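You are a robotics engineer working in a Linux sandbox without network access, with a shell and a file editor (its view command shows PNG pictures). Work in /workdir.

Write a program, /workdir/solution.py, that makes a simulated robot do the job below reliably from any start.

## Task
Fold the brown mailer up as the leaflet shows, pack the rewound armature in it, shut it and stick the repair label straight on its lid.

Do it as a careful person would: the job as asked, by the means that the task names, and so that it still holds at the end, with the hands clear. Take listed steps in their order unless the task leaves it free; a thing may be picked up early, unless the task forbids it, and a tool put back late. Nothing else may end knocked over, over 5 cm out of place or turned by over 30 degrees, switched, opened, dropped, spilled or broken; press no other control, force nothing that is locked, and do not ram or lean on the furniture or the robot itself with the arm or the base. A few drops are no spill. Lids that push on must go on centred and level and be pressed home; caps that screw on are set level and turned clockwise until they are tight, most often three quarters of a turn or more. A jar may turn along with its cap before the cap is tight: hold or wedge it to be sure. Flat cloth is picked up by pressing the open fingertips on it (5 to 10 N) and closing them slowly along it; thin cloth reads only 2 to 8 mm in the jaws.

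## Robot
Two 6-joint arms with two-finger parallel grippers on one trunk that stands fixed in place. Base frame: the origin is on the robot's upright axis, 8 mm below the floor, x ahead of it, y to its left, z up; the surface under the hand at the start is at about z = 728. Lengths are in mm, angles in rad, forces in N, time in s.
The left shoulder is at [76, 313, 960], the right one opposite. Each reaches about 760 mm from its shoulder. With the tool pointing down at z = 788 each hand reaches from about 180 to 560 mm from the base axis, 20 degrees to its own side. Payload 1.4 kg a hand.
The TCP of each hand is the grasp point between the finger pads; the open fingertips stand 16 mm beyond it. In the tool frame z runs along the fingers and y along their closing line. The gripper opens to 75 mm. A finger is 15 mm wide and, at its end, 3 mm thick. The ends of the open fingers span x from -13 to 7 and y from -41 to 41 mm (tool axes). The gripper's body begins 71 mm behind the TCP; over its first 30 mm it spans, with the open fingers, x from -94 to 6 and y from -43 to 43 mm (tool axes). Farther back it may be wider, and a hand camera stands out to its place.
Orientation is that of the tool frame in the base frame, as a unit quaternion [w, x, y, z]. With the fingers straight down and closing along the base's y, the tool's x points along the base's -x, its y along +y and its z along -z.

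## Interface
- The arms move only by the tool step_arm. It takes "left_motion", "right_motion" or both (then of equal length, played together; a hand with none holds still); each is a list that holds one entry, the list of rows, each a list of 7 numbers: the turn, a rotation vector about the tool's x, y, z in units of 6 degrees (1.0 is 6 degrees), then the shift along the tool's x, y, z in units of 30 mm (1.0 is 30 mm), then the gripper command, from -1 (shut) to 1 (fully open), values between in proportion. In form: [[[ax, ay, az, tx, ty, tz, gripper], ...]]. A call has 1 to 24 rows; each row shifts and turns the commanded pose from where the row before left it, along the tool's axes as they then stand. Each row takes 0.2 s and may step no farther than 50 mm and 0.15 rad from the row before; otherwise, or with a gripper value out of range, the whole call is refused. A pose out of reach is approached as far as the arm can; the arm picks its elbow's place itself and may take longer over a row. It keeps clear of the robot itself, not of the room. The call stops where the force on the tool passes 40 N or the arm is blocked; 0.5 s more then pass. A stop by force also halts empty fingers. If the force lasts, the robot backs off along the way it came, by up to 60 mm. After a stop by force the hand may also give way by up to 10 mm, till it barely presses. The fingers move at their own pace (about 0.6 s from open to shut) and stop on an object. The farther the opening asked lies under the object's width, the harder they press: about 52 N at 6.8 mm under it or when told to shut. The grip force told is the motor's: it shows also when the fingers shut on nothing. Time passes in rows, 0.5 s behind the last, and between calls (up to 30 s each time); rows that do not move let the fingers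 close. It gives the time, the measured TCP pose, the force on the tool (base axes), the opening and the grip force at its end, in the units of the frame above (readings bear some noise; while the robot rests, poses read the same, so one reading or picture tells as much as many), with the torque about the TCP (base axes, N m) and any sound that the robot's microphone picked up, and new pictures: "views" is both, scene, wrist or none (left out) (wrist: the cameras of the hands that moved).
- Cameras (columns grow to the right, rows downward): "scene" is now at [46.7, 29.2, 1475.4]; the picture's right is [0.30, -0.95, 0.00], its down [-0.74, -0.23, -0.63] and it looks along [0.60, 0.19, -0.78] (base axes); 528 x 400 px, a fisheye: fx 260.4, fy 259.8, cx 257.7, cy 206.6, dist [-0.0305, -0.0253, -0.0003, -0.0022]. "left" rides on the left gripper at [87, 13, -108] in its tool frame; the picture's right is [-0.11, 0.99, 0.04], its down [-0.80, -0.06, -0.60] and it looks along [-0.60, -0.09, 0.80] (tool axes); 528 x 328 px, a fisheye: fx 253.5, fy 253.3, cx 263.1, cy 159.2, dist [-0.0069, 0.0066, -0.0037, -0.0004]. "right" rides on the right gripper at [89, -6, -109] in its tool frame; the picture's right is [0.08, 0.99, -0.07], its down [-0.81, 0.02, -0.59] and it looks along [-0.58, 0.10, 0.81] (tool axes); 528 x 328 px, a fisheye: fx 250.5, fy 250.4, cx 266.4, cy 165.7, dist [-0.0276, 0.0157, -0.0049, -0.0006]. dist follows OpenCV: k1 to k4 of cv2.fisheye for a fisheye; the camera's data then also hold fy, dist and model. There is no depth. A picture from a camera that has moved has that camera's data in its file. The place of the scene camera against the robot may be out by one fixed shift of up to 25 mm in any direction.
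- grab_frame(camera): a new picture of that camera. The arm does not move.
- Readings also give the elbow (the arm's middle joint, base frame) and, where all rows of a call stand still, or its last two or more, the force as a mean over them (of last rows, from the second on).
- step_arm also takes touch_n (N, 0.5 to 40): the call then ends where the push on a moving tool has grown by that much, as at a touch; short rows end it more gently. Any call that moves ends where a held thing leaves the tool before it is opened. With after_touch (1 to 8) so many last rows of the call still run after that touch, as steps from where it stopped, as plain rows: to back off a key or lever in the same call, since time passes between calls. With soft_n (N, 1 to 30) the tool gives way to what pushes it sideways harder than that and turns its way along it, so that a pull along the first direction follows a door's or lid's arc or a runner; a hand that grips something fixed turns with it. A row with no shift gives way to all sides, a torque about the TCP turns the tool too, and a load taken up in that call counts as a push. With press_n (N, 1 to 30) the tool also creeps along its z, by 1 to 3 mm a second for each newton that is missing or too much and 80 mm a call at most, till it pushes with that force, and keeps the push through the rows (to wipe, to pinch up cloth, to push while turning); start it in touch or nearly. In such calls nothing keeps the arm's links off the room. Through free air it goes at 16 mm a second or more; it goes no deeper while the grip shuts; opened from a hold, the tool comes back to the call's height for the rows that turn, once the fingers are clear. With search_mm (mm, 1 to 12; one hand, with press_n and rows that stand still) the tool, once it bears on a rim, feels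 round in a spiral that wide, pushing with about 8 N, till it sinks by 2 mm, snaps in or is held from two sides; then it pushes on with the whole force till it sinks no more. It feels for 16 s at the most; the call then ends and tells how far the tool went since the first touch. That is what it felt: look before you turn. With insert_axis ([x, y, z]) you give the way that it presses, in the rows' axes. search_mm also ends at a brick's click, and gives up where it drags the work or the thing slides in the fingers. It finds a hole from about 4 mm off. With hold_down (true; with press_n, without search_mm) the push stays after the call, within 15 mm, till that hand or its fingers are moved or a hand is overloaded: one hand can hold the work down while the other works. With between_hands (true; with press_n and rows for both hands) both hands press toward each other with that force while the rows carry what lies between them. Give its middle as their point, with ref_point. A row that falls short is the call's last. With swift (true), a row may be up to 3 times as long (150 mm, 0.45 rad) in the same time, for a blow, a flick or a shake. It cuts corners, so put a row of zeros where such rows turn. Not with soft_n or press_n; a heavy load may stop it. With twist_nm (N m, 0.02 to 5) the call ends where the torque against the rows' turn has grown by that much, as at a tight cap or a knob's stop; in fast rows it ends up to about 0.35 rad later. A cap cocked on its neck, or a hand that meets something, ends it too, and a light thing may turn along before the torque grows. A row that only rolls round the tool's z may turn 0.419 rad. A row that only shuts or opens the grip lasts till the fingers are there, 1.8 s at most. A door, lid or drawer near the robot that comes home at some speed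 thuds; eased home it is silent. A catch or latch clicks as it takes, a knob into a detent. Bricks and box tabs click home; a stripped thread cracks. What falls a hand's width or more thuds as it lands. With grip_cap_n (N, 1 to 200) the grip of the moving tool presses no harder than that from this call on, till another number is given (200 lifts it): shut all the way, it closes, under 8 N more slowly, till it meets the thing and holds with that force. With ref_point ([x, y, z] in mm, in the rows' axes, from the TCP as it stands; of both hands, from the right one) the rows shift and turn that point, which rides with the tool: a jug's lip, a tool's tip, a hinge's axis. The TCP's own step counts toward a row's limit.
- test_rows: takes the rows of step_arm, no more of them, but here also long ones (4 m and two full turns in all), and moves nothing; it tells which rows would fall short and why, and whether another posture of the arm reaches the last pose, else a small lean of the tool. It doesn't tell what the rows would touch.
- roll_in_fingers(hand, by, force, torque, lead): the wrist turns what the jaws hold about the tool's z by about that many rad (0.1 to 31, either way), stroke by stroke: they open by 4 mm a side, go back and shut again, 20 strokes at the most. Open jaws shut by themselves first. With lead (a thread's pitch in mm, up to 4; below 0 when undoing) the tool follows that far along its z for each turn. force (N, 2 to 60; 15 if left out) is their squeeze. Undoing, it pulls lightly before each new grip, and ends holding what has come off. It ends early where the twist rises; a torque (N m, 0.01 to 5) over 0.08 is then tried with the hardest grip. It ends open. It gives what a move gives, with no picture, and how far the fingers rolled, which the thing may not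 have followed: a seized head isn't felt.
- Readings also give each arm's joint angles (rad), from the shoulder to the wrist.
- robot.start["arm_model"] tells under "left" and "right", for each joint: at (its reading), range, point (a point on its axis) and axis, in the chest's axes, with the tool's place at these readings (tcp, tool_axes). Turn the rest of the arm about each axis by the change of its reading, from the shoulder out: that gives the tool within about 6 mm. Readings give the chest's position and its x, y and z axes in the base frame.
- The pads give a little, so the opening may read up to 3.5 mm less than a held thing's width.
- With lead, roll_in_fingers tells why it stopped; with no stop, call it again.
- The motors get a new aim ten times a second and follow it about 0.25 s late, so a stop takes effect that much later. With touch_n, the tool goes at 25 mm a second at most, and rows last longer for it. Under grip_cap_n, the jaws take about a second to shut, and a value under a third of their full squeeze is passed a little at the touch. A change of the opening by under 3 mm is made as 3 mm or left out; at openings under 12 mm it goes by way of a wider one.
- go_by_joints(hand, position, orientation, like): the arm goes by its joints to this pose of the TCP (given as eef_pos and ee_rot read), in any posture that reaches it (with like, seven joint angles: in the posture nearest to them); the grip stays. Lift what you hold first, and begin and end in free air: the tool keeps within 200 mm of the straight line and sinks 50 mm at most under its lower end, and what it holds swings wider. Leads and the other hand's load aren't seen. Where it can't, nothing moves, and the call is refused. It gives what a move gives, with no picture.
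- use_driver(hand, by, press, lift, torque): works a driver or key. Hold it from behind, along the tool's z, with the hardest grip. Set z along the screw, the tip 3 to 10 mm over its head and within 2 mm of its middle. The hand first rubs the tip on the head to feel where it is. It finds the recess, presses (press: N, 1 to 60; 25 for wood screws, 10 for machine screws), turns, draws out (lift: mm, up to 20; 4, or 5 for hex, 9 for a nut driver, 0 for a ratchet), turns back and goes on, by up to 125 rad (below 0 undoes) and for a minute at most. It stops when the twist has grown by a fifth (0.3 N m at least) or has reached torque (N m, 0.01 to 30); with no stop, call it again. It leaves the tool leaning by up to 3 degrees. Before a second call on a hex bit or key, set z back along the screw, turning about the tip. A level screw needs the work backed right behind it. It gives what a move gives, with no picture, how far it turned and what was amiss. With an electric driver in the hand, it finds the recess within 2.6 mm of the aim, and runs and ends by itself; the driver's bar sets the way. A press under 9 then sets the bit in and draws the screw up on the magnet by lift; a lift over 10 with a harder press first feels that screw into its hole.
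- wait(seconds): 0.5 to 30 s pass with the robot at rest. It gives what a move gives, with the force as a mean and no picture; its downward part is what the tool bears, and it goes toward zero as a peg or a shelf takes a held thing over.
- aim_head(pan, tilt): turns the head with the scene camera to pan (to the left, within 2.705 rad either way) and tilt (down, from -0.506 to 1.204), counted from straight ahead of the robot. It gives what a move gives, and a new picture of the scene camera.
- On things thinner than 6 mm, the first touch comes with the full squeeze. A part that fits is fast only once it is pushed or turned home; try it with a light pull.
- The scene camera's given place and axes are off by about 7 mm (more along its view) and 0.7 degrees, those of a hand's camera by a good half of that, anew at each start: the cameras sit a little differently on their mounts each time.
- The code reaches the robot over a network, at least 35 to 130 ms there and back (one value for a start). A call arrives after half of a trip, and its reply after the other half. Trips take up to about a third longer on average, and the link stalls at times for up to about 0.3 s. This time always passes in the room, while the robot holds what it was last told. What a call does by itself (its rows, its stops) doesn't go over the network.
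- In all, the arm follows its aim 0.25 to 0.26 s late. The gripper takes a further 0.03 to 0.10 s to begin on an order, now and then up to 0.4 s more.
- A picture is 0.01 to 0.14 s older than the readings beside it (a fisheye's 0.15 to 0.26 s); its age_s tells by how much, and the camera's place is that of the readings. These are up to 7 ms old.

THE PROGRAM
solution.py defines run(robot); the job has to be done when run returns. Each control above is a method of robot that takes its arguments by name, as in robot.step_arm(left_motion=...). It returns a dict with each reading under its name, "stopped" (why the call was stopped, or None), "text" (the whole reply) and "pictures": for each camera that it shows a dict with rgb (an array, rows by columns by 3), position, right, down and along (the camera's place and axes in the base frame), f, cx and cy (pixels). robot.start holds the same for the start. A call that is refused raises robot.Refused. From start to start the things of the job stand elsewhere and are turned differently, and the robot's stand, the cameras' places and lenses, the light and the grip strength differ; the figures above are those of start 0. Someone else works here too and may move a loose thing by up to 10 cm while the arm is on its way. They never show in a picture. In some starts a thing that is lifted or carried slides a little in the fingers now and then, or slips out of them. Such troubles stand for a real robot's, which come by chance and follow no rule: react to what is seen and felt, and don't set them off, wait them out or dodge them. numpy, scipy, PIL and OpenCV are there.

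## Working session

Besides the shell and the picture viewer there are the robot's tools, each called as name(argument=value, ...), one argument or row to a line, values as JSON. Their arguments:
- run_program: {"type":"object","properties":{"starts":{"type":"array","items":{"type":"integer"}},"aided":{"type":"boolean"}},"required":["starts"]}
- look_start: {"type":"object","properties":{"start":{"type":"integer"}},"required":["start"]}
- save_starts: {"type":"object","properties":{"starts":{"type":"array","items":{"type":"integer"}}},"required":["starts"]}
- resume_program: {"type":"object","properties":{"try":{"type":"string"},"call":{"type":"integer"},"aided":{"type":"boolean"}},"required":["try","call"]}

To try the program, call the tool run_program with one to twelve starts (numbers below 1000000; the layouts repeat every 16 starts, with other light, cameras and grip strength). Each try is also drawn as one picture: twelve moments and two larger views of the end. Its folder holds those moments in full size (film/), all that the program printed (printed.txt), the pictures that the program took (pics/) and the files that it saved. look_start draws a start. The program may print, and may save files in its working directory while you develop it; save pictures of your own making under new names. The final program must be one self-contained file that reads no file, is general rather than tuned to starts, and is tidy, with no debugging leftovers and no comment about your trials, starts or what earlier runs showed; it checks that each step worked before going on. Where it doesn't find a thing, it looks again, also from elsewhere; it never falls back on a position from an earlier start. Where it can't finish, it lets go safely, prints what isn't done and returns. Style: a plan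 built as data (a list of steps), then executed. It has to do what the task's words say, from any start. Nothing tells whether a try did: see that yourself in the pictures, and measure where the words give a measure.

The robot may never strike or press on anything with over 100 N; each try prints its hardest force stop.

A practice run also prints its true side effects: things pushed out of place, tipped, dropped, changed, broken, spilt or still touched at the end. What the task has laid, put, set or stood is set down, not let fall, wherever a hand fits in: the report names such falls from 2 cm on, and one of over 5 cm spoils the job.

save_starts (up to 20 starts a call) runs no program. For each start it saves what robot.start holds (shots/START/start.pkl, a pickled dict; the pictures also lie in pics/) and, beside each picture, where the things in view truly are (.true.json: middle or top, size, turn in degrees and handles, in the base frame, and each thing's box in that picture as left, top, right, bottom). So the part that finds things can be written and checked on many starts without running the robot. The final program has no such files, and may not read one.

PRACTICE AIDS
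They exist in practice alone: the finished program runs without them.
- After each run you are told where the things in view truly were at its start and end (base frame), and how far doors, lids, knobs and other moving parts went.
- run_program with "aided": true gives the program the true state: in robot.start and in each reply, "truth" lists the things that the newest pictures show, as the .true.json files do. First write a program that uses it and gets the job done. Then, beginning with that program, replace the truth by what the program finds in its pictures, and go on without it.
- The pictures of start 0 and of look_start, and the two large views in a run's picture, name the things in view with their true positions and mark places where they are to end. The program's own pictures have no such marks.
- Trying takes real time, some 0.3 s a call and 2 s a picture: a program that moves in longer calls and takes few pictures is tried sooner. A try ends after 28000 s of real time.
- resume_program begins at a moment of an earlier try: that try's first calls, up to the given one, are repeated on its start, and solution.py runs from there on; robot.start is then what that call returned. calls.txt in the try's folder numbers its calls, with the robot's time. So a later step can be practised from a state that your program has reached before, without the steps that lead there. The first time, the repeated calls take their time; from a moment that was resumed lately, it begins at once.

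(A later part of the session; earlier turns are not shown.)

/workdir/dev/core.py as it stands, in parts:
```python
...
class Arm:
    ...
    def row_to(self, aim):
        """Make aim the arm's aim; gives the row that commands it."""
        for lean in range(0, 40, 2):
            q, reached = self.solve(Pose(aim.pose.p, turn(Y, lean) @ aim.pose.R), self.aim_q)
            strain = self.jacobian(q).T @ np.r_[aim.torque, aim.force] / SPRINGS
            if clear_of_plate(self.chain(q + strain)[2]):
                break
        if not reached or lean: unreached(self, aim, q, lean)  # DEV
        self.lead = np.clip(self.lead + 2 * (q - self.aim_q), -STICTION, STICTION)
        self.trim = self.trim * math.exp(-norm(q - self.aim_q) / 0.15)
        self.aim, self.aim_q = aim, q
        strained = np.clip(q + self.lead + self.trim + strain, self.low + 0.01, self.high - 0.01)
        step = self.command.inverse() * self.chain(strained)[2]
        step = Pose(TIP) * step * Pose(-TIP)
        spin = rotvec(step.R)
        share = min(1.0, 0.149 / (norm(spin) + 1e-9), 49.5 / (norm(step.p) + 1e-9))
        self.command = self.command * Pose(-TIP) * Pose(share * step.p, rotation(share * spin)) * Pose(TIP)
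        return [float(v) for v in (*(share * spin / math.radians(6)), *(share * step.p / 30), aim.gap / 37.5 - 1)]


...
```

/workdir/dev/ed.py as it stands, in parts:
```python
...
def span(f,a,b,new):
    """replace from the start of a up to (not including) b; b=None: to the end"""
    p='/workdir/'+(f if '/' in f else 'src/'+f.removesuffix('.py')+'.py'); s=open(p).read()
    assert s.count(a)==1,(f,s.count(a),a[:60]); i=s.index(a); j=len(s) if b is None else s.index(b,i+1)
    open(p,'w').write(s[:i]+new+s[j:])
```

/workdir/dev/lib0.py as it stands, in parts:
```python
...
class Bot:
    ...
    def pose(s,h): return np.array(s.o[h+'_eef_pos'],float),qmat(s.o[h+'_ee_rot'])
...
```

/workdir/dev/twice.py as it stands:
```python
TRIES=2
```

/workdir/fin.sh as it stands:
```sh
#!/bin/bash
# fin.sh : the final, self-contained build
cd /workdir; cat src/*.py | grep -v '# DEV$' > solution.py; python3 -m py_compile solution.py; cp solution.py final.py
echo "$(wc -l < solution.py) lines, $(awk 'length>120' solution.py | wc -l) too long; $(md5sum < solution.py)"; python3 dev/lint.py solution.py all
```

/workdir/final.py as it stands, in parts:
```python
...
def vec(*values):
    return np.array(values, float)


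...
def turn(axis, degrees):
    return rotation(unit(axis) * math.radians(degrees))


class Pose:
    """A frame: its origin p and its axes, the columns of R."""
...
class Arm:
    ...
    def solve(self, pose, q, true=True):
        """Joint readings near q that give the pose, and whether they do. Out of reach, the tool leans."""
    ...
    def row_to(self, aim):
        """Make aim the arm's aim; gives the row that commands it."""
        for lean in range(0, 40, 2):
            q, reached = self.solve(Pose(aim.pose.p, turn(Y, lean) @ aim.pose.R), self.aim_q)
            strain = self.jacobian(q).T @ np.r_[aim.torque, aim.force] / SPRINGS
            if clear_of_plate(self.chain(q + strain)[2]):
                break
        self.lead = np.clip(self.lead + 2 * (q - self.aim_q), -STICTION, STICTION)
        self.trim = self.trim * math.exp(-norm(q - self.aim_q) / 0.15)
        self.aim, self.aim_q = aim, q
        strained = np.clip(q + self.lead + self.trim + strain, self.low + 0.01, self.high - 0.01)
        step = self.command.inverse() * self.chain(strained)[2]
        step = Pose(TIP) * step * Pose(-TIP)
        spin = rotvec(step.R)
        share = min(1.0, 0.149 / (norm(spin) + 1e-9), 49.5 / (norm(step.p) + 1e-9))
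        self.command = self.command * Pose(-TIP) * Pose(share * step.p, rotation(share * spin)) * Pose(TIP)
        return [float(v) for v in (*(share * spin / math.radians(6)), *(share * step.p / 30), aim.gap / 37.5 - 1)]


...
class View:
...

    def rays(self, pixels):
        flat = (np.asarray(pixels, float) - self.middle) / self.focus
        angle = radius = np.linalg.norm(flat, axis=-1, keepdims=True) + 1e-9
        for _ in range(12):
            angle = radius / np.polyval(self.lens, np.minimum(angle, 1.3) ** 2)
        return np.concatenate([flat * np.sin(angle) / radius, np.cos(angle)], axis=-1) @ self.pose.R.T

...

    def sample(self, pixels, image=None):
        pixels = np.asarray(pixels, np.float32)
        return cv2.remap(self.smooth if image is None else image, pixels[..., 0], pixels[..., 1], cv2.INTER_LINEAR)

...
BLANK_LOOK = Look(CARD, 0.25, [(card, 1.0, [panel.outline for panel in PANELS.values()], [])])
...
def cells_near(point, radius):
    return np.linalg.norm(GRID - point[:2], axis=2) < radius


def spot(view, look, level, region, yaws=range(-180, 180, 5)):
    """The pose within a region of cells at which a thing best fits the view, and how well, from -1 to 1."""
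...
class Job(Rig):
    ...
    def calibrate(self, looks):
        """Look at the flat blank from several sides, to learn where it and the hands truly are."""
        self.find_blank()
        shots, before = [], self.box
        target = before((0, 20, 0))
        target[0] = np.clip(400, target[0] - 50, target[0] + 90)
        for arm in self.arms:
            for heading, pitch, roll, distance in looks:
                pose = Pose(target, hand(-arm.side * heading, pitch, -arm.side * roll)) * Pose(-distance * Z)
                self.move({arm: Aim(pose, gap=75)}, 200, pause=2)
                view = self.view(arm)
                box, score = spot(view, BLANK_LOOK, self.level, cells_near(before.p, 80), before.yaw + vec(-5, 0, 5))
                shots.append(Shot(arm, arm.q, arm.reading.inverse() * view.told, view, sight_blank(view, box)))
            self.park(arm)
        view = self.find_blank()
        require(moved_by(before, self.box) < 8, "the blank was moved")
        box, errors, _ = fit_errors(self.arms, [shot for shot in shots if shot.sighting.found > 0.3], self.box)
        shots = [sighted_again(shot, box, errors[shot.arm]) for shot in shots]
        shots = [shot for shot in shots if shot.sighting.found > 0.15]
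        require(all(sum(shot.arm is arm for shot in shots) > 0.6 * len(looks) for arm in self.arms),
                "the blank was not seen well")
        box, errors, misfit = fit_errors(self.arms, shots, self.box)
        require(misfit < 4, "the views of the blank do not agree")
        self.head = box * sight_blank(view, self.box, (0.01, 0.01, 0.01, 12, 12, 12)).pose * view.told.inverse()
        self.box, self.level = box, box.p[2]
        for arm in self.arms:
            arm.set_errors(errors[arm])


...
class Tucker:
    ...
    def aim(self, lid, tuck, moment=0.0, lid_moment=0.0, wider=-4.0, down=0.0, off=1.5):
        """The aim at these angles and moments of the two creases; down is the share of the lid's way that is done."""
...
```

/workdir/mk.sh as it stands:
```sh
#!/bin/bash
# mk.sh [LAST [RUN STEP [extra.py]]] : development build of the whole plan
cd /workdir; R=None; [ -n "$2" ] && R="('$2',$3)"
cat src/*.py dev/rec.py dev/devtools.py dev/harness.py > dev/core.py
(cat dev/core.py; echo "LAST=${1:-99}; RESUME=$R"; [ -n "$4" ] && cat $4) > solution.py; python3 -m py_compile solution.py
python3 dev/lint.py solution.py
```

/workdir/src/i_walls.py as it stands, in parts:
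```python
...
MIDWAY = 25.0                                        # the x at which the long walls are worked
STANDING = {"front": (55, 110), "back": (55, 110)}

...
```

```bash
cd /workdir && cat > tmp/e.py <<'EOF'
import sys; sys.path.insert(0,'dev'); from ed import *
span('d_vision','    def rays','    def sample','')
sub('i_walls','STANDING = {"front": (55, 110), "back": (55, 110)}','STANDING = {"front": (55, 93), "back": (55, 100)}')
sub('g_job','box, score = spot(view, BLANK_LOOK, self.level, cells_near(before.p, 80), before.yaw + vec(-5, 0, 5))','box = spot(view, BLANK_LOOK, self.level, cells_near(before.p, 80), before.yaw + vec(-5, 0, 5))[0]')
sub('b_arm','q, reached = self.solve(Pose(aim.pose.p, turn(Y, lean) @ aim.pose.R), self.aim_q)','q, _ = self.solve(Pose(aim.pose.p, turn(Y, lean) @ aim.pose.R), self.aim_q)')
sub('b_arm','if not reached or lean:','if not _ or lean:')
EOF
python3 tmp/e.py; grep -n "\.rays(" src/*.py dev/devtools.py dev/harness.py; ./fin.sh; ./mk.sh 99 "" "" dev/twice.py; cat sum.sh
```

```text
2135 lines, 8 too long; 650dc819eece5c942deffe404e54147c  -
#!/bin/bash
# sum.sh [FROM [TO]]: brief account of runs; steps with trouble in full
cd /workdir; python3 - "$@" <<'PY'
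import sys,glob,re; sys.path.insert(0,'dev')
from geo import log
import numpy as np
S={'front wall':'F','back wall':'B','lid':'lid','tuck flap':'tuck'}
for s_ in ('left','right'):
    for a_,b_ in (('outer wall','o'),('wall top','t'),('inner wall','i'),('front ear','fe'),('back ear','be'),('lid wing','w')): S[s_+' '+a_]=s_[0].upper()+b_
runs=sorted(glob.glob('runs/[0-9]*'),key=lambda r:(r[5:8],int(r.split('start')[1]))); a=sys.argv[1:] or [runs[-1][5:8]]
for r in [r for r in runs if int(a[0])<=int(r[5:8])<=int(a[-1] if len(a)>1 else 999)]:
    try: t=open(r+'/out.txt').read()
    except OSError: print('==',r[5:],open(r+'/printed.txt').read().strip()[-600:]); continue
    steps=re.findall(r'#(\d+) (\d+):',t); L=log(r[5:]+'/')if 0 else log(r[5:]+'\0'*0) ; T={}; first={}; moved={}; at={}
    off=int(open(r+'/calls.txt').read().strip().split('\n')[-1].split()[0])-(len(L)-1)
    for i,(nm,kw,o,tag) in enumerate(L):
        for x in o.get('truth') or []:
            if 'now' in x: T[S[x['name'][13:]]]=int(round(x['now']))
            elif not x['name'].startswith(('brown','rewound')):
                d=np.linalg.norm(np.subtract(x['centre'],first.setdefault(x['name'],x['centre'])))
                if d>3.5 and (x['name']!='repair label' or 16 not in at): moved[x['name']]=(moved.get(x['name'],(i+off,))[0],int(d))
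        for n,k in steps:
            if int(n)==i+off: at[int(k)]=dict(T)
    g=lambda k,*n:'/'.join(str(at[k].get(x)) for x in n) if k in at else '-'
    print('==',r[5:],'last',':'.join(steps[-1]) if steps else None,'slides',len(re.findall(r'^(?:.*?\| )?\d+ -?\d+ -?\d+ \|.*3:turn',t,re.M)) and len(re.findall(r'(?:^|(?<=\| ))\d+ -?\d+ -?\d+ (?=\|)',t,re.M))-1,'FB',g(6,'F','B'),g(9,'F','B'),'ears',g(9,'Lfe','Lbe','Rfe','Rbe'),'draws',t.count('.drawn'),g(11,'Lt','Rt'),'wings',g(15,'Lw','Rw','tuck'),'lid',g(16,'lid','tuck'),*re.findall(r'ARM [^]]*',t)[-1:],*re.findall(r'LAB [^t]*',t)[-1:],*[f'LEANT{i+off}' for i,x in enumerate(L) if 'leant' in x[2].get('text','')],moved or '',*re.findall(r'NEAR \S+',t),*['STOP '+x[:34]+y[-20:] for x,y in re.findall(r'STOPPED (?:row \d+ )?([^[]*)\[([^|]*)',t)])
    for l in t.strip().split('\n'):
        if not re.search(r'#\d+ \d+:',l) and not l.startswith('cpu') or 'CRASH' in l: print('   ',l[-700:])
PY
```

run_program(
  starts=[141,56,60,65,66,67,68,69,70,71],
  aided=true,
)

```text
start 141: the program ran to its end; ended at 884 s after 612 calls; force stops 0; side effects: none; picture: runs/127_start141/film.png
truly, at the start (base frame, mm): brown mailer middle [517.0, 95.0, 718.0], turned 148.0 degrees; rewound armature middle [639.0, 310.0, 734.0], turned -92.0 degrees; brown mailer inside top [515.0, 91.0, 719.0], turned 148.0 degrees; repair label middle [467.0, -336.0, 792.0], turned -75.0 degrees; label feeder middle [515.0, -323.0, 754.0], turned -75.0 degrees; brown mailer right inner wall middle [354.0, 198.0, 718.0], turned to -0.0 degrees (shut 90.0, open 0.0); brown mailer right wall top middle [381.0, 181.0, 718.0], turned to -0.0 degrees (shut 90.0, open 0.0); brown mailer right front ear middle [460.0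, 219.0, 718.0], turned to -0.0 degrees (shut 90.0, open 0.0)
truly, at the end (base frame, mm): repair label middle [396.0, 32.0, 776.0], turned -73.0 degrees; brown mailer left wall top middle [359.0, 141.0, 776.0], turned to 93.8 degrees (shut 90.0, open 0.0); brown mailer left outer wall middle [358.0, 144.0, 747.0], turned to 89.6 degrees (shut 90.0, open 0.0); brown mailer left lid wing middle [363.0, 133.0, 753.0], turned to 91.6 degrees (shut 90.0, open 0.0); brown mailer left inner wall middle [360.0, 137.0, 748.0], turned to 85.5 degrees (shut 90.0, open 0.0); label feeder middle [514.0, -324.0, 754.0], turned -73.0 degrees; brown mailer lid middle [388.0, 50.0, 775.0], turned to 91.5 degrees (shut 90.0, open 0.0); brown mailer back wall middle [431.0, 64.0, 747.0], turned to 91.3 degrees (shut 90.0, open 0.0); brown mailer front wall middle [343.0, 36.0, 747.0], turned to 89.1 degrees (shut 90.0, open 0.0); brown mailer right wall top middle [416.0, -41.0, 777.0], turned to 91.0 degrees (shut 90.0, open 0.0); brown mailer right outer wall middle [417.0, -44.0, 747.0], turned to 89.5 degrees (shut 90.0, open 0.0); brown mailer right inner wall middle [415.0, -37.0, 748.0], turned to 88.3 degrees (shut 90.0, open 0.0)
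truly, parts that move: brown mailer right inner wall turns from 90 (shut) to 0 (open) degrees: -0 at the start, -0 to 109.7 on the way, 88.3 at the end; brown mailer right wall top turns from 90 (shut) to 0 (open) degrees: -0 at the start, -0 to 97.5 on the way, 91 at the end; brown mailer right front ear turns from 90 (shut) to 0 (open) degrees: -0 at the start, -18.4 to 167.2 on the way, 89.4 at the end; brown mailer right outer wall turns from 90 (shut) to 0 (open) degrees: -0 at the start, -0 to 90.4 on the way, 89.5 at the end; brown mailer back wall turns from 90 (shut) to 0 (open) degrees: -0 at the start, -0 to 147.2 on the way, 91.3 at the end; brown mailer right back ear turns from 90 (shut) to 0 (open) degrees: 0 at the start, -26.3 to 148.9 on the way, 89.4 at the end; brown mailer front wall turns from 90 (shut) to 0 (open) degrees: 0 at the start, 0 to 144.7 on the way, 89.1 at the end; brown mailer lid turns from 90 (shut) to 0 (open) degrees: -0 at the start, -0.8 to 91.5 on the way, 91.5 at the end

start 56: the program ran to its end; ended at 858 s after 615 calls; force stops 0; side effects: none; picture: runs/127_start56/film.png
truly, at the start (base frame, mm): brown mailer middle [323.0, -43.0, 728.0], turned -96.0 degrees; rewound armature middle [318.0, 256.0, 745.0], turned -40.0 degrees; brown mailer inside top [327.0, -43.0, 730.0], turned -96.0 degrees; repair label middle [262.0, -366.0, 802.0], turned -106.0 degrees; brown mailer left outer wall middle [336.0, 85.0, 728.0], turned to -0.0 degrees (shut 90.0, open 0.0); brown mailer left wall top middle [339.0, 117.0, 728.0], turned to -0.0 degrees (shut 90.0, open 0.0); brown mailer right inner wall middle [304.0, -235.0, 728.0], turned to -0.0 degrees (shut 90.0, open 0.0); brown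 mailer right wall top middle [307.0, -203.0, 728.0], turned to -0.0 degrees (shut 90.0, open 0.0); brown mailer left front ear middle [260.0, 79.0, 728.0], turned to -0.0 degrees (shut 90.0, open 0.0); brown mailer right back ear middle [386.0, -165.0, 728.0], turned to 0.0 degrees (shut 90.0, open 0.0); brown mailer right outer wall middle [310.0, -170.0, 728.0], turned to -0.0 degrees (shut 90.0, open 0.0); brown mailer left inner wall middle [342.0, 149.0, 728.0], turned to -0.0 degrees (shut 90.0, open 0.0); brown mailer left back ear middle [408.0, 64.0, 728.0], turned to 0.0 degrees (shut 90.0, open 0.0); label feeder middle [310.0, -379.0, 764.0], turned -106.0 degrees; brown mailer right lid wing middle [462.0, -165.0, 728.0], turned to 0.0 degrees (shut 90.0, open 0.0); brown mailer front wall middle [248.0, -35.0, 728.0], turned to 0.0 degrees (shut 90.0, open 0.0)
truly, at the end (base frame, mm): repair label middle [400.0, -22.0, 787.0], turned -58.0 degrees; label feeder middle [311.0, -379.0, 764.0], turned -106.0 degrees; brown mailer left wall top middle [341.0, 73.0, 787.0], turned to 93.9 degrees (shut 90.0, open 0.0); brown mailer right wall top middle [439.0, -91.0, 787.0], turned to 94.0 degrees (shut 90.0, open 0.0); brown mailer left back ear middle [363.0, 86.0, 756.0], turned to 89.4 degrees (shut 90.0, open 0.0); brown mailer left outer wall middle [340.0, 76.0, 758.0], turned to 89.6 degrees (shut 90.0, open 0.0); brown mailer left inner wall middle [343.0, 69.0, 758.0], turned to 85.4 degrees (shut 90.0, open 0.0); brown mailer left lid wing middle [347.0, 66.0, 764.0], turned to 91.2 degrees (shut 90.0, open 0.0); brown mailer right outer wall middle [441.0, -93.0, 758.0], turned to 89.6 degrees (shut 90.0, open 0.0); brown mailer right inner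 wall middle [437.0, -87.0, 758.0], turned to 85.3 degrees (shut 90.0, open 0.0); brown mailer front wall middle [350.0, -33.0, 758.0], turned to 89.1 degrees (shut 90.0, open 0.0); brown mailer lid middle [390.0, -9.0, 785.0], turned to 91.5 degrees (shut 90.0, open 0.0); brown mailer back wall middle [430.0, 15.0, 758.0], turned to 91.3 degrees (shut 90.0, open 0.0); leaflet middle [685.0, -201.0, 860.0], turned -101.0 degrees
truly, parts that move: brown mailer left outer wall turns from 90 (shut) to 0 (open) degrees: -0 at the start, -0 to 90.4 on the way, 89.6 at the end; brown mailer left wall top turns from 90 (shut) to 0 (open) degrees: -0 at the start, -1.5 to 98.6 on the way, 93.9 at the end; brown mailer right inner wall turns from 90 (shut) to 0 (open) degrees: -0 at the start, -0 to 109.6 on the way, 85.3 at the end; brown mailer right wall top turns from 90 (shut) to 0 (open) degrees: -0 at the start, -0 to 97 on the way, 94 at the end; brown mailer left front ear turns from 90 (shut) to 0 (open) degrees: -0 at the start, -16.3 to 170.7 on the way, 89.5 at the end; brown mailer right back ear turns from 90 (shut) to 0 (open) degrees: 0 at the start, -25.3 to 152.7 on the way, 89.4 at the end; brown mailer right outer wall turns from 90 (shut) to 0 (open) degrees: -0 at the start, -0 to 90.4 on the way, 89.6 at the end; brown mailer left inner wall turns from 90 (shut) to 0 (open) degrees: -0 at the start, -0.4 to 109.1 on the way, 85.4 at the end

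start 60: the program ran to its end; ended at 929 s after 618 calls; force stops 0; side effects: none; picture: runs/127_start60/film.png
truly, at the start (base frame, mm): brown mailer middle [457.0, 77.0, 725.0], turned 133.0 degrees; rewound armature middle [487.0, 368.0, 742.0], turned -130.0 degrees; brown mailer inside top [454.0, 75.0, 727.0], turned 133.0 degrees; repair label middle [509.0, -291.0, 799.0], turned -107.0 degrees; brown mailer left lid wing middle [420.0, -104.0, 725.0], turned to 0.0 degrees (shut 90.0, open 0.0); brown mailer tuck flap middle [294.0, -73.0, 725.0], turned to -0.0 degrees (shut 90.0, open 0.0); brown mailer lid middle [346.0, -25.0, 725.0], turned to -0.0 degrees (shut 90.0, open 0.0); brown mailer left back ear middle [480.0, -57.0, 725.0], turned to 0.0 degrees (shut 90.0, open 0.0); brown mailer back wall middle [401.0, 26.0, 725.0], turned to -0.0 degrees (shut 90.0, open 0.0); brown mailer left outer wall middle [544.0, -17.0, 725.0], turned to -0.0 degrees (shut 90.0, open 0.0); label feeder middle [556.0, -306.0, 761.0], turned -107.0 degrees; brown mailer left wall top middle [566.0, -41.0, 725.0], turned to -0.0 degrees (shut 90.0, open 0.0); brown mailer right lid wing middle [273.0, 55.0, 725.0], turned to 0.0 degrees (shut 90.0, open 0.0); brown mailer left inner wall middle [588.0, -64.0, 725.0], turned to -0.0 degrees (shut 90.0, open 0.0); brown mailer right back ear middle [324.0, 111.0, 725.0], turned to 0.0 degrees (shut 90.0, open 0.0); brown mailer left front ear middle [589.0, 44.0, 725.0], turned to -0.0 degrees (shut 90.0, open 0.0)
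truly, at the end (base frame, mm): brown mailer middle [422.0, 88.0, 725.0], turned -87.0 degrees; repair label middle [425.0, 63.0, 784.0], turned -87.0 degrees; brown mailer left wall top middle [417.0, 183.0, 785.0], turned to 89.6 degrees (shut 90.0, open 0.0); brown mailer left outer wall middle [417.0, 186.0, 755.0], turned to 89.5 degrees (shut 90.0, open 0.0); brown mailer left inner wall middle [418.0, 179.0, 756.0], turned to 89.7 degrees (shut 90.0, open 0.0); brown mailer left lid wing middle [420.0, 174.0, 761.0], turned to 92.4 degrees (shut 90.0, open 0.0); label feeder middle [556.0, -306.0, 761.0], turned -107.0 degrees; brown mailer lid middle [423.0, 88.0, 782.0], turned to 91.5 degrees (shut 90.0, open 0.0); brown mailer front wall middle [375.0, 85.0, 755.0], turned to 89.1 degrees (shut 90.0, open 0.0); brown mailer back wall middle [468.0, 90.0, 755.0], turned to 91.3 degrees (shut 90.0, open 0.0); brown mailer right wall top middle [427.0, -7.0, 784.0], turned to 94.2 degrees (shut 90.0, open 0.0); brown mailer right outer wall middle [427.0, -11.0, 755.0], turned to 89.6 degrees (shut 90.0, open 0.0); brown mailer right inner wall middle [427.0, -3.0, 755.0], turned to 85.0 degrees (shut 90.0, open 0.0)
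truly, parts that move: brown mailer left lid wing turns from 90 (shut) to 0 (open) degrees: 0 at the start, -0.6 to 172 on the way, 92.4 at the end; brown mailer tuck flap turns from 90 (shut) to 0 (open) degrees: -0 at the start, -1.7 to 131.2 on the way, 88.1 at the end; brown mailer lid turns from 90 (shut) to 0 (open) degrees: -0 at the start, -1.4 to 91.5 on the way, 91.5 at the end; brown mailer left back ear turns from 90 (shut) to 0 (open) degrees: 0 at the start, -18.5 to 144.8 on the way, 89.4 at the end; brown mailer back wall turns from 90 (shut) to 0 (open) degrees: -0 at the start, -0 to 144.4 on the way, 91.3 at the end; brown mailer left outer wall turns from 90 (shut) to 0 (open) degrees: -0 at the start, -0 to 90.4 on the way, 89.5 at the end; brown mailer left wall top turns from 90 (shut) to 0 (open) degrees: -0 at the start, -1.5 to 98.5 on the way, 89.6 at the end; brown mailer right lid wing turns from 90 (shut) to 0 (open) degrees: 0 at the start, 0 to 172 on the way, 91.5 at the end

start 65: the program ran to its end; ended at 830 s after 593 calls; force stops 0; side effects: none; picture: runs/127_start65/film.png
truly, at the start (base frame, mm): brown mailer middle [443.0, 69.0, 726.0], turned -62.0 degrees; rewound armature middle [551.0, 354.0, 742.0], turned 0.0 degrees; brown mailer inside top [447.0, 71.0, 727.0], turned -62.0 degrees; repair label middle [325.0, -393.0, 800.0], turned -102.0 degrees; label feeder middle [374.0, -403.0, 762.0], turned -102.0 degrees; brown mailer left inner wall middle [352.0, 239.0, 726.0], turned to -0.0 degrees (shut 90.0, open 0.0); brown mailer left wall top middle [367.0, 211.0, 726.0], turned to -0.0 degrees (shut 90.0, open 0.0); brown mailer left back ear middle [454.0, 206.0, 726.0],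 turned to 0.0 degrees (shut 90.0, open 0.0); brown mailer left outer wall middle [382.0, 182.0, 726.0], turned to -0.0 degrees (shut 90.0, open 0.0); brown mailer left lid wing middle [524.0, 236.0, 726.0], turned to 0.0 degrees (shut 90.0, open 0.0)
truly, at the end (base frame, mm): repair label middle [414.0, 27.0, 784.0], turned -74.0 degrees; label feeder middle [370.0, -405.0, 762.0], turned -100.0 degrees; brown mailer left wall top middle [380.0, 140.0, 784.0], turned to 93.6 degrees (shut 90.0, open 0.0); brown mailer left outer wall middle [380.0, 143.0, 755.0], turned to 89.6 degrees (shut 90.0, open 0.0); brown mailer left inner wall middle [381.0, 137.0, 755.0], turned to 85.7 degrees (shut 90.0, open 0.0); brown mailer left lid wing middle [385.0, 132.0, 761.0], turned to 92.5 degrees (shut 90.0, open 0.0); brown mailer lid middle [407.0, 49.0, 782.0], turned to 91.5 degrees (shut 90.0, open 0.0); brown mailer right wall top middle [432.0, -43.0, 785.0], turned to 87.4 degrees (shut 90.0, open 0.0); brown mailer back wall middle [450.0, 61.0, 755.0], turned to 91.3 degrees (shut 90.0, open 0.0); brown mailer front wall middle [361.0, 36.0, 755.0], turned to 89.1 degrees (shut 90.0, open 0.0); brown mailer right outer wall middle [433.0, -46.0, 755.0], turned to 89.5 degrees (shut 90.0, open 0.0); brown mailer right inner wall middle [431.0, -39.0, 756.0], turned to 91.9 degrees (shut 90.0, open 0.0)
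truly, parts that move: brown mailer left inner wall turns from 90 (shut) to 0 (open) degrees: -0 at the start, -1.5 to 109.3 on the way, 85.7 at the end; brown mailer left wall top turns from 90 (shut) to 0 (open) degrees: -0 at the start, -1.5 to 98.6 on the way, 93.6 at the end; brown mailer left back ear turns from 90 (shut) to 0 (open) degrees: 0 at the start, -23.2 to 147.3 on the way, 89.4 at the end; brown mailer left outer wall turns from 90 (shut) to 0 (open) degrees: -0 at the start, -0.1 to 90.4 on the way, 89.6 at the end; brown mailer left lid wing turns from 90 (shut) to 0 (open) degrees: 0 at the start, -0.5 to 172 on the way, 92.5 at the end; brown mailer left front ear turns from 90 (shut) to 0 (open) degrees: -0 at the start, -13.8 to 167.2 on the way, 89.4 at the end; brown mailer front wall turns from 90 (shut) to 0 (open) degrees: 0 at the start, 0 to 143 on the way, 89.1 at the end; brown mailer back wall turns from 90 (shut) to 0 (open) degrees: -0 at the start, -0 to 146.2 on the way, 91.3 at the end

start 66: the program ran to its end; ended at 878 s after 617 calls; force stops 0; side effects: none; picture: runs/127_start66/film.png
truly, at the start (base frame, mm): brown mailer middle [406.0, 101.0, 727.0], turned -117.0 degrees; rewound armature middle [595.0, 276.0, 743.0], turned 64.0 degrees; brown mailer inside top [410.0, 99.0, 728.0], turned -117.0 degrees; repair label middle [546.0, -177.0, 801.0], turned -86.0 degrees; brown mailer left front ear middle [392.0, 237.0, 727.0], turned to -0.0 degrees (shut 90.0, open 0.0); brown mailer left inner wall middle [494.0, 272.0, 727.0], turned to -0.0 degrees (shut 90.0, open 0.0); brown mailer left wall top middle [480.0, 244.0, 727.0], turned to -0.0 degrees (shut 90.0, open 0.0);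 brown mailer right inner wall middle [318.0, -71.0, 727.0], turned to -0.0 degrees (shut 90.0, open 0.0); brown mailer left outer wall middle [465.0, 215.0, 727.0], turned to -0.0 degrees (shut 90.0, open 0.0)
truly, at the end (base frame, mm): repair label middle [415.0, 165.0, 786.0], turned -85.0 degrees; brown mailer left wall top middle [399.0, 281.0, 786.0], turned to 92.4 degrees (shut 90.0, open 0.0); brown mailer left lid wing middle [402.0, 272.0, 762.0], turned to 91.5 degrees (shut 90.0, open 0.0); brown mailer left outer wall middle [399.0, 284.0, 757.0], turned to 89.5 degrees (shut 90.0, open 0.0); brown mailer left inner wall middle [400.0, 277.0, 757.0], turned to 86.9 degrees (shut 90.0, open 0.0); brown mailer lid middle [408.0, 186.0, 784.0], turned to 91.5 degrees (shut 90.0, open 0.0); brown mailer front wall middle [361.0, 182.0, 756.0], turned to 89.1 degrees (shut 90.0, open 0.0); brown mailer back wall middle [453.0, 190.0, 756.0], turned to 91.3 degrees (shut 90.0, open 0.0); brown mailer right wall top middle [415.0, 91.0, 786.0], turned to 93.7 degrees (shut 90.0, open 0.0); brown mailer right inner wall middle [415.0, 95.0, 757.0], turned to 85.6 degrees (shut 90.0, open 0.0); brown mailer right outer wall middle [416.0, 88.0, 757.0], turned to 89.5 degrees (shut 90.0, open 0.0); label feeder middle [595.0, -174.0, 763.0], turned -84.0 degrees
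truly, parts that move: brown mailer left front ear turns from 90 (shut) to 0 (open) degrees: -0 at the start, -18.3 to 171.7 on the way, 89.4 at the end; brown mailer left inner wall turns from 90 (shut) to 0 (open) degrees: -0 at the start, -1.5 to 109.2 on the way, 86.9 at the end; brown mailer left wall top turns from 90 (shut) to 0 (open) degrees: -0 at the start, -1.6 to 98.6 on the way, 92.4 at the end; brown mailer right inner wall turns from 90 (shut) to 0 (open) degrees: -0 at the start, -0 to 109.1 on the way, 85.6 at the end; brown mailer left outer wall turns from 90 (shut) to 0 (open) degrees: -0 at the start, -0.2 to 90.4 on the way, 89.5 at the end; brown mailer front wall turns from 90 (shut) to 0 (open) degrees: 0 at the start, 0 to 144.7 on the way, 89.1 at the end; brown mailer back wall turns from 90 (shut) to 0 (open) degrees: -0 at the start, -0 to 144.3 on the way, 91.3 at the end; brown mailer left back ear turns from 90 (shut) to 0 (open) degrees: 0 at the start, -18.2 to 145.4 on the way, 89.4 at the end

start 67: the program ran to its end; ended at 858 s after 617 calls; force stops 0; side effects: none; picture: runs/127_start67/film.png
truly, at the start (base frame, mm): brown mailer middle [380.0, 21.0, 729.0], turned 110.0 degrees; rewound armature middle [446.0, 263.0, 746.0], turned 77.0 degrees; brown mailer inside top [377.0, 19.0, 731.0], turned 110.0 degrees; repair label middle [336.0, -315.0, 803.0], turned -94.0 degrees; brown mailer right wall top middle [325.0, 172.0, 729.0], turned to -0.0 degrees (shut 90.0, open 0.0); brown mailer right outer wall middle [336.0, 141.0, 729.0], turned to -0.0 degrees (shut 90.0, open 0.0); brown mailer right inner wall middle [314.0, 202.0, 729.0], turned to -0.0 degrees (shut 90.0, open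 0.0); brown mailer right front ear middle [410.0, 154.0, 729.0], turned to -0.0 degrees (shut 90.0, open 0.0); brown mailer right back ear middle [271.0, 103.0, 729.0], turned to 0.0 degrees (shut 90.0, open 0.0); brown mailer front wall middle [452.0, 47.0, 729.0], turned to 0.0 degrees (shut 90.0, open 0.0); brown mailer left lid wing middle [277.0, -133.0, 729.0], turned to 0.0 degrees (shut 90.0, open 0.0); brown mailer right lid wing middle [202.0, 70.0, 729.0], turned to 0.0 degrees (shut 90.0, open 0.0); brown mailer back wall middle [309.0, -6.0, 729.0], turned to -0.0 degrees (shut 90.0, open 0.0); brown mailer left back ear middle [350.0, -113.0, 729.0], turned to 0.0 degrees (shut 90.0, open 0.0); brown mailer lid middle [239.0, -31.0, 729.0], turned to -0.0 degrees (shut 90.0, open 0.0); brown mailer left outer wall middle [425.0, -99.0, 729.0], turned to -0.0 degrees (shut 90.0, open 0.0)
truly, at the end (base frame, mm): brown mailer middle [398.0, 81.0, 729.0], turned -87.0 degrees; repair label middle [402.0, 62.0, 788.0], turned -87.0 degrees; label feeder middle [386.0, -318.0, 765.0], turned -94.0 degrees; brown mailer left wall top middle [394.0, 176.0, 788.0], turned to 94.4 degrees (shut 90.0, open 0.0); brown mailer left outer wall middle [394.0, 179.0, 759.0], turned to 89.6 degrees (shut 90.0, open 0.0); brown mailer left lid wing middle [396.0, 167.0, 765.0], turned to 92.1 degrees (shut 90.0, open 0.0); brown mailer left inner wall middle [394.0, 172.0, 759.0], turned to 84.9 degrees (shut 90.0, open 0.0); brown mailer lid middle [399.0, 81.0, 786.0], turned to 91.5 degrees (shut 90.0, open 0.0); brown mailer front wall middle [351.0, 78.0, 758.0], turned to 89.1 degrees (shut 90.0, open 0.0); brown mailer back wall middle [444.0, 83.0, 759.0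], turned to 91.3 degrees (shut 90.0, open 0.0); brown mailer right wall top middle [403.0, -15.0, 788.0], turned to 94.1 degrees (shut 90.0, open 0.0); brown mailer right outer wall middle [403.0, -18.0, 759.0], turned to 89.6 degrees (shut 90.0, open 0.0); brown mailer right inner wall middle [403.0, -11.0, 759.0], turned to 85.2 degrees (shut 90.0, open 0.0); leaflet middle [693.0, 132.0, 860.0], turned -77.0 degrees
truly, parts that move: brown mailer right wall top turns from 90 (shut) to 0 (open) degrees: -0 at the start, -0 to 96.7 on the way, 94.1 at the end; brown mailer right outer wall turns from 90 (shut) to 0 (open) degrees: -0 at the start, -0 to 90.4 on the way, 89.6 at the end; brown mailer right inner wall turns from 90 (shut) to 0 (open) degrees: -0 at the start, -0 to 108.2 on the way, 85.2 at the end; brown mailer right front ear turns from 90 (shut) to 0 (open) degrees: -0 at the start, -15.4 to 167.3 on the way, 89.4 at the end; brown mailer right back ear turns from 90 (shut) to 0 (open) degrees: 0 at the start, -23.7 to 151.1 on the way, 89.4 at the end; brown mailer front wall turns from 90 (shut) to 0 (open) degrees: 0 at the start, 0 to 143.7 on the way, 89.1 at the end; brown mailer left lid wing turns from 90 (shut) to 0 (open) degrees: 0 at the start, -1 to 172 on the way, 92.1 at the end; brown mailer right lid wing turns from 90 (shut) to 0 (open) degrees: 0 at the start, 0 to 172 on the way, 92.5 at the end

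start 68: the program ran to its end; ended at 840 s after 591 calls; force stops 0; side effects: none; picture: runs/127_start68/film.png
truly, at the start (base frame, mm): brown mailer middle [442.0, 21.0, 715.0], turned -55.0 degrees; rewound armature middle [352.0, 258.0, 732.0], turned 174.0 degrees; brown mailer inside top [446.0, 23.0, 717.0], turned -55.0 degrees; repair label middle [428.0, -301.0, 789.0], turned -109.0 degrees; brown mailer left inner wall middle [331.0, 178.0, 715.0], turned to -0.0 degrees (shut 90.0, open 0.0); brown mailer left wall top middle [349.0, 152.0, 715.0], turned to -0.0 degrees (shut 90.0, open 0.0); brown mailer left outer wall middle [368.0, 125.0, 715.0], turned to -0.0 degrees (shut 90.0, open 0.0); brown mailer right front ear middle [449.0, -116.0, 715.0], turned to -0.0 degrees (shut 90.0, open 0.0); brown mailer left back ear middle [436.0, 158.0, 715.0], turned to 0.0 degrees (shut 90.0, open 0.0); brown mailer left front ear middle [315.0, 71.0, 715.0], turned to -0.0 degrees (shut 90.0, open 0.0); brown mailer front wall middle [381.0, -23.0, 715.0], turned to 0.0 degrees (shut 90.0, open 0.0); brown mailer left lid wing middle [502.0, 196.0, 715.0], turned to 0.0 degrees (shut 90.0, open 0.0); label feeder middle [475.0, -317.0, 751.0], turned -109.0 degrees; brown mailer right outer wall middle [517.0, -83.0, 715.0], turned to -0.0 degrees (shut 90.0, open 0.0); brown mailer right wall top middle [536.0, -110.0, 715.0], turned to -0.0 degrees (shut 90.0, open 0.0); brown mailer right inner wall middle [554.0, -136.0, 715.0], turned to -0.0 degrees (shut 90.0, open 0.0)
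truly, at the end (base frame, mm): repair label middle [402.0, 73.0, 774.0], turned -88.0 degrees; brown mailer left wall top middle [392.0, 189.0, 774.0], turned to 94.5 degrees (shut 90.0, open 0.0); label feeder middle [474.0, -317.0, 751.0], turned -108.0 degrees; brown mailer left outer wall middle [392.0, 193.0, 745.0], turned to 89.6 degrees (shut 90.0, open 0.0); brown mailer left lid wing middle [395.0, 181.0, 751.0], turned to 91.3 degrees (shut 90.0, open 0.0); brown mailer left inner wall middle [393.0, 186.0, 745.0], turned to 84.8 degrees (shut 90.0, open 0.0); brown mailer lid middle [398.0, 94.0, 772.0], turned to 91.5 degrees (shut 90.0, open 0.0); brown mailer front wall middle [351.0, 92.0, 744.0], turned to 89.1 degrees (shut 90.0, open 0.0); brown mailer back wall middle [443.0, 97.0, 745.0], turned to 91.3 degrees (shut 90.0, open 0.0); brown mailer right wall top middle [403.0, -1.0, 774.0], turned to 89.4 degrees (shut 90.0, open 0.0); brown mailer right outer wall middle [403.0, -4.0, 745.0], turned to 89.5 degrees (shut 90.0, open 0.0); brown mailer right inner wall middle [402.0, 3.0, 746.0], turned to 89.9 degrees (shut 90.0, open 0.0)
truly, parts that move: brown mailer left inner wall turns from 90 (shut) to 0 (open) degrees: -0 at the start, -0 to 109.1 on the way, 84.8 at the end; brown mailer left wall top turns from 90 (shut) to 0 (open) degrees: -0 at the start, -0 to 98.3 on the way, 94.5 at the end; brown mailer left outer wall turns from 90 (shut) to 0 (open) degrees: -0 at the start, -0 to 90.4 on the way, 89.6 at the end; brown mailer right front ear turns from 90 (shut) to 0 (open) degrees: -0 at the start, -15.9 to 171.5 on the way, 89.4 at the end; brown mailer left back ear turns from 90 (shut) to 0 (open) degrees: 0 at the start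, -24.5 to 138.3 on the way, 89.4 at the end; brown mailer left front ear turns from 90 (shut) to 0 (open) degrees: -0 at the start, -15.9 to 171.9 on the way, 89.4 at the end; brown mailer front wall turns from 90 (shut) to 0 (open) degrees: 0 at the start, 0 to 143.8 on the way, 89.1 at the end; brown mailer left lid wing turns from 90 (shut) to 0 (open) degrees: 0 at the start, 0 to 172 on the way, 91.3 at the end

start 69: the program ran to its end; ended at 911 s after 614 calls; force stops 0; side effects: none; picture: runs/127_start69/film.png
truly, at the start (base frame, mm): brown mailer middle [292.0, -140.0, 723.0], turned 114.0 degrees; rewound armature middle [335.0, 195.0, 740.0], turned 60.0 degrees; brown mailer inside top [289.0, -142.0, 725.0], turned 114.0 degrees; repair label middle [468.0, -492.0, 797.0], turned -56.0 degrees; brown mailer right wall top middle [228.0, 7.0, 723.0], turned to -0.0 degrees (shut 90.0, open 0.0); brown mailer right outer wall middle [241.0, -23.0, 723.0], turned to -0.0 degrees (shut 90.0, open 0.0); brown mailer right front ear middle [314.0, -5.0, 723.0], turned to -0.0 degrees (shut 90.0, open 0.0); brown mailer right inner wall middle [215.0, 36.0, 723.0], turned to 0.0 degrees (shut 90.0, open 0.0); brown mailer right back ear middle [178.0, -65.0, 723.0], turned to 0.0 degrees (shut 90.0, open 0.0); brown mailer front wall middle [362.0, -110.0, 723.0], turned to -0.0 degrees (shut 90.0, open 0.0); brown mailer back wall middle [223.0, -171.0, 723.0], turned to -0.0 degrees (shut 90.0, open 0.0); brown mailer lid middle [154.0, -201.0, 723.0], turned to -0.0 degrees (shut 90.0, open 0.0); brown mailer left front ear middle [407.0, -216.0, 723.0], turned to -0.0 degrees (shut 90.0, open 0.0); brown mailer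 left outer wall middle [344.0, -258.0, 723.0], turned to -0.0 degrees (shut 90.0, open 0.0); brown mailer left lid wing middle [198.0, -300.0, 723.0], turned to 0.0 degrees (shut 90.0, open 0.0); brown mailer left back ear middle [270.0, -276.0, 723.0], turned to 0.0 degrees (shut 90.0, open 0.0)
truly, at the end (base frame, mm): repair label middle [390.0, 27.0, 782.0], turned -75.0 degrees; brown mailer left wall top middle [357.0, 136.0, 782.0], turned to 93.8 degrees (shut 90.0, open 0.0); brown mailer left outer wall middle [356.0, 139.0, 753.0], turned to 89.6 degrees (shut 90.0, open 0.0); brown mailer left inner wall middle [358.0, 133.0, 753.0], turned to 85.5 degrees (shut 90.0, open 0.0); brown mailer left lid wing middle [362.0, 128.0, 759.0], turned to 92.0 degrees (shut 90.0, open 0.0); label feeder middle [510.0, -464.0, 759.0], turned -56.0 degrees; brown mailer lid middle [385.0, 45.0, 780.0], turned to 91.5 degrees (shut 90.0, open 0.0); brown mailer back wall middle [429.0, 58.0, 753.0], turned to 91.3 degrees (shut 90.0, open 0.0); brown mailer front wall middle [340.0, 32.0, 753.0], turned to 89.1 degrees (shut 90.0, open 0.0); brown mailer right wall top middle [413.0, -46.0, 782.0], turned to 93.8 degrees (shut 90.0, open 0.0); brown mailer right outer wall middle [414.0, -49.0, 753.0], turned to 89.6 degrees (shut 90.0, open 0.0); brown mailer right inner wall middle [411.0, -42.0, 753.0], turned to 85.5 degrees (shut 90.0, open 0.0); leaflet middle [716.0, -171.0, 855.0], turned -93.0 degrees
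truly, parts that move: brown mailer right wall top turns from 90 (shut) to 0 (open) degrees: -0 at the start, -0 to 95.6 on the way, 93.8 at the end; brown mailer right outer wall turns from 90 (shut) to 0 (open) degrees: -0 at the start, -0 to 90.4 on the way, 89.6 at the end; brown mailer right front ear turns from 90 (shut) to 0 (open) degrees: -0 at the start, -14.4 to 172 on the way, 89.4 at the end; brown mailer right inner wall turns from 90 (shut) to 0 (open) degrees: 0 at the start, 0 to 109.3 on the way, 85.5 at the end; brown mailer right back ear turns from 90 (shut) to 0 (open) degrees: 0 at the start, -26 to 153.7 on the way, 89.4 at the end; brown mailer front wall turns from 90 (shut) to 0 (open) degrees: -0 at the start, -0 to 143.3 on the way, 89.1 at the end; brown mailer back wall turns from 90 (shut) to 0 (open) degrees: -0 at the start, -0 to 147.1 on the way, 91.3 at the end; brown mailer lid turns from 90 (shut) to 0 (open) degrees: -0 at the start, -1.6 to 91.5 on the way, 91.5 at the end

start 70: the program ran to its end; ended at 830 s after 608 calls; force stops 0; side effects: none; picture: runs/127_start70/film.png
truly, at the start (base frame, mm): brown mailer middle [466.0, 95.0, 713.0], turned 26.0 degrees; rewound armature middle [578.0, 438.0, 730.0], turned -109.0 degrees; brown mailer inside top [464.0, 99.0, 715.0], turned 26.0 degrees; repair label middle [635.0, -89.0, 787.0], turned -108.0 degrees; brown mailer tuck flap middle [368.0, 294.0, 713.0], turned to -0.0 degrees (shut 90.0, open 0.0)
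truly, at the end (base frame, mm): brown mailer middle [393.0, 4.0, 713.0], turned -81.0 degrees; repair label middle [400.0, -20.0, 772.0], turned -82.0 degrees; brown mailer left wall top middle [379.0, 98.0, 772.0], turned to 94.0 degrees (shut 90.0, open 0.0); brown mailer left outer wall middle [378.0, 101.0, 743.0], turned to 89.6 degrees (shut 90.0, open 0.0); brown mailer left inner wall middle [379.0, 94.0, 743.0], turned to 85.3 degrees (shut 90.0, open 0.0); brown mailer left lid wing middle [382.0, 90.0, 749.0], turned to 92.2 degrees (shut 90.0, open 0.0); brown mailer right wall top middle [408.0, -90.0, 772.0], turned to 87.1 degrees (shut 90.0, open 0.0); brown mailer right outer wall middle [409.0, -93.0, 743.0], turned to 89.5 degrees (shut 90.0, open 0.0); brown mailer right inner wall middle [408.0, -86.0, 744.0], turned to 92.2 degrees (shut 90.0, open 0.0); brown mailer lid middle [394.0, 4.0, 770.0], turned to 91.5 degrees (shut 90.0, open 0.0); brown mailer front wall middle [347.0, -3.0, 742.0], turned to 89.1 degrees (shut 90.0, open 0.0); brown mailer back wall middle [439.0, 11.0, 743.0], turned to 91.3 degrees (shut 90.0, open 0.0)
truly, parts that move: brown mailer tuck flap turns from 90 (shut) to 0 (open) degrees: -0 at the start, -3 to 132.6 on the way, 88.1 at the end; brown mailer lid turns from 90 (shut) to 0 (open) degrees: -0 at the start, -2 to 91.5 on the way, 91.5 at the end; brown mailer left lid wing turns from 90 (shut) to 0 (open) degrees: 0 at the start, -0.4 to 172 on the way, 92.2 at the end; brown mailer right lid wing turns from 90 (shut) to 0 (open) degrees: 0 at the start, -1.2 to 172 on the way, 90.7 at the end; brown mailer back wall turns from 90 (shut) to 0 (open) degrees: -0 at the start, -0.1 to 148.1 on the way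, 91.3 at the end; brown mailer left back ear turns from 90 (shut) to 0 (open) degrees: 0 at the start, -27.8 to 145.5 on the way, 89.4 at the end; brown mailer left outer wall turns from 90 (shut) to 0 (open) degrees: -0 at the start, -1.5 to 90.4 on the way, 89.6 at the end; brown mailer left wall top turns from 90 (shut) to 0 (open) degrees: -0 at the start, -0 to 95.8 on the way, 94 at the end

start 71: the program ran to its end; ended at 845 s after 587 calls; force stops 0; side effects: none; picture: runs/127_start71/film.png
truly, at the start (base frame, mm): brown mailer middle [335.0, 4.0, 724.0], turned -75.0 degrees; rewound armature middle [213.0, 337.0, 741.0], turned 52.0 degrees; brown mailer inside top [339.0, 5.0, 726.0], turned -75.0 degrees; repair label middle [413.0, -435.0, 798.0], turned -54.0 degrees; brown mailer left outer wall middle [302.0, 128.0, 724.0], turned to -0.0 degrees (shut 90.0, open 0.0); brown mailer left wall top middle [294.0, 160.0, 724.0], turned to -0.0 degrees (shut 90.0, open 0.0); brown mailer left back ear middle [378.0, 134.0, 724.0], turned to 0.0 degrees (shut 90.0, open 0.0); brown mailer left front ear middle [234.0, 97.0, 724.0], turned to -0.0 degrees (shut 90.0, open 0.0); brown mailer left inner wall middle [286.0, 191.0, 724.0], turned to -0.0 degrees (shut 90.0, open 0.0); brown mailer back wall middle [408.0, 24.0, 724.0], turned to -0.0 degrees (shut 90.0, open 0.0); brown mailer front wall middle [261.0, -15.0, 724.0], turned to 0.0 degrees (shut 90.0, open 0.0); brown mailer left lid wing middle [453.0, 147.0, 724.0], turned to 0.0 degrees (shut 90.0, open 0.0); label feeder middle [454.0, -406.0, 760.0], turned -54.0 degrees; brown mailer lid middle [480.0, 42.0, 724.0], turned to -0.0 degrees (shut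 90.0, open 0.0); brown mailer right back ear middle [436.0, -88.0, 724.0], turned to 0.0 degrees (shut 90.0, open 0.0); brown mailer right outer wall middle [367.0, -119.0, 724.0], turned to -0.0 degrees (shut 90.0, open 0.0)
truly, at the end (base frame, mm): brown mailer middle [383.0, 48.0, 724.0], turned -71.0 degrees; repair label middle [391.0, 28.0, 783.0], turned -72.0 degrees; label feeder middle [454.0, -406.0, 760.0], turned -54.0 degrees; brown mailer left wall top middle [352.0, 139.0, 783.0], turned to 93.6 degrees (shut 90.0, open 0.0); brown mailer left outer wall middle [351.0, 142.0, 754.0], turned to 89.6 degrees (shut 90.0, open 0.0); brown mailer left inner wall middle [354.0, 135.0, 754.0], turned to 85.7 degrees (shut 90.0, open 0.0); brown mailer left lid wing middle [357.0, 131.0, 760.0], turned to 92.7 degrees (shut 90.0, open 0.0); brown mailer lid middle [383.0, 49.0, 781.0], turned to 91.5 degrees (shut 90.0, open 0.0); brown mailer back wall middle [426.0, 63.0, 754.0], turned to 91.3 degrees (shut 90.0, open 0.0); brown mailer front wall middle [338.0, 34.0, 754.0], turned to 89.1 degrees (shut 90.0, open 0.0); brown mailer right wall top middle [413.0, -42.0, 783.0], turned to 91.5 degrees (shut 90.0, open 0.0); brown mailer right outer wall middle [414.0, -45.0, 754.0], turned to 89.5 degrees (shut 90.0, open 0.0); brown mailer right inner wall middle [412.0, -38.0, 755.0], turned to 87.8 degrees (shut 90.0, open 0.0)
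truly, parts that move: brown mailer left outer wall turns from 90 (shut) to 0 (open) degrees: -0 at the start, -0 to 90.4 on the way, 89.6 at the end; brown mailer left wall top turns from 90 (shut) to 0 (open) degrees: -0 at the start, -1.4 to 98.7 on the way, 93.6 at the end; brown mailer left back ear turns from 90 (shut) to 0 (open) degrees: 0 at the start, -22.5 to 149.7 on the way, 89.4 at the end; brown mailer left front ear turns from 90 (shut) to 0 (open) degrees: -0 at the start, -17.3 to 168.3 on the way, 89.6 at the end; brown mailer left inner wall turns from 90 (shut) to 0 (open) degrees: -0 at the start, -0.4 to 111.4 on the way, 85.7 at the end; brown mailer back wall turns from 90 (shut) to 0 (open) degrees: -0 at the start, -0 to 146 on the way, 91.3 at the end; brown mailer front wall turns from 90 (shut) to 0 (open) degrees: 0 at the start, 0 to 144.4 on the way, 89.1 at the end; brown mailer left lid wing turns from 90 (shut) to 0 (open) degrees: 0 at the start, -1.1 to 172 on the way, 92.7 at the end
```

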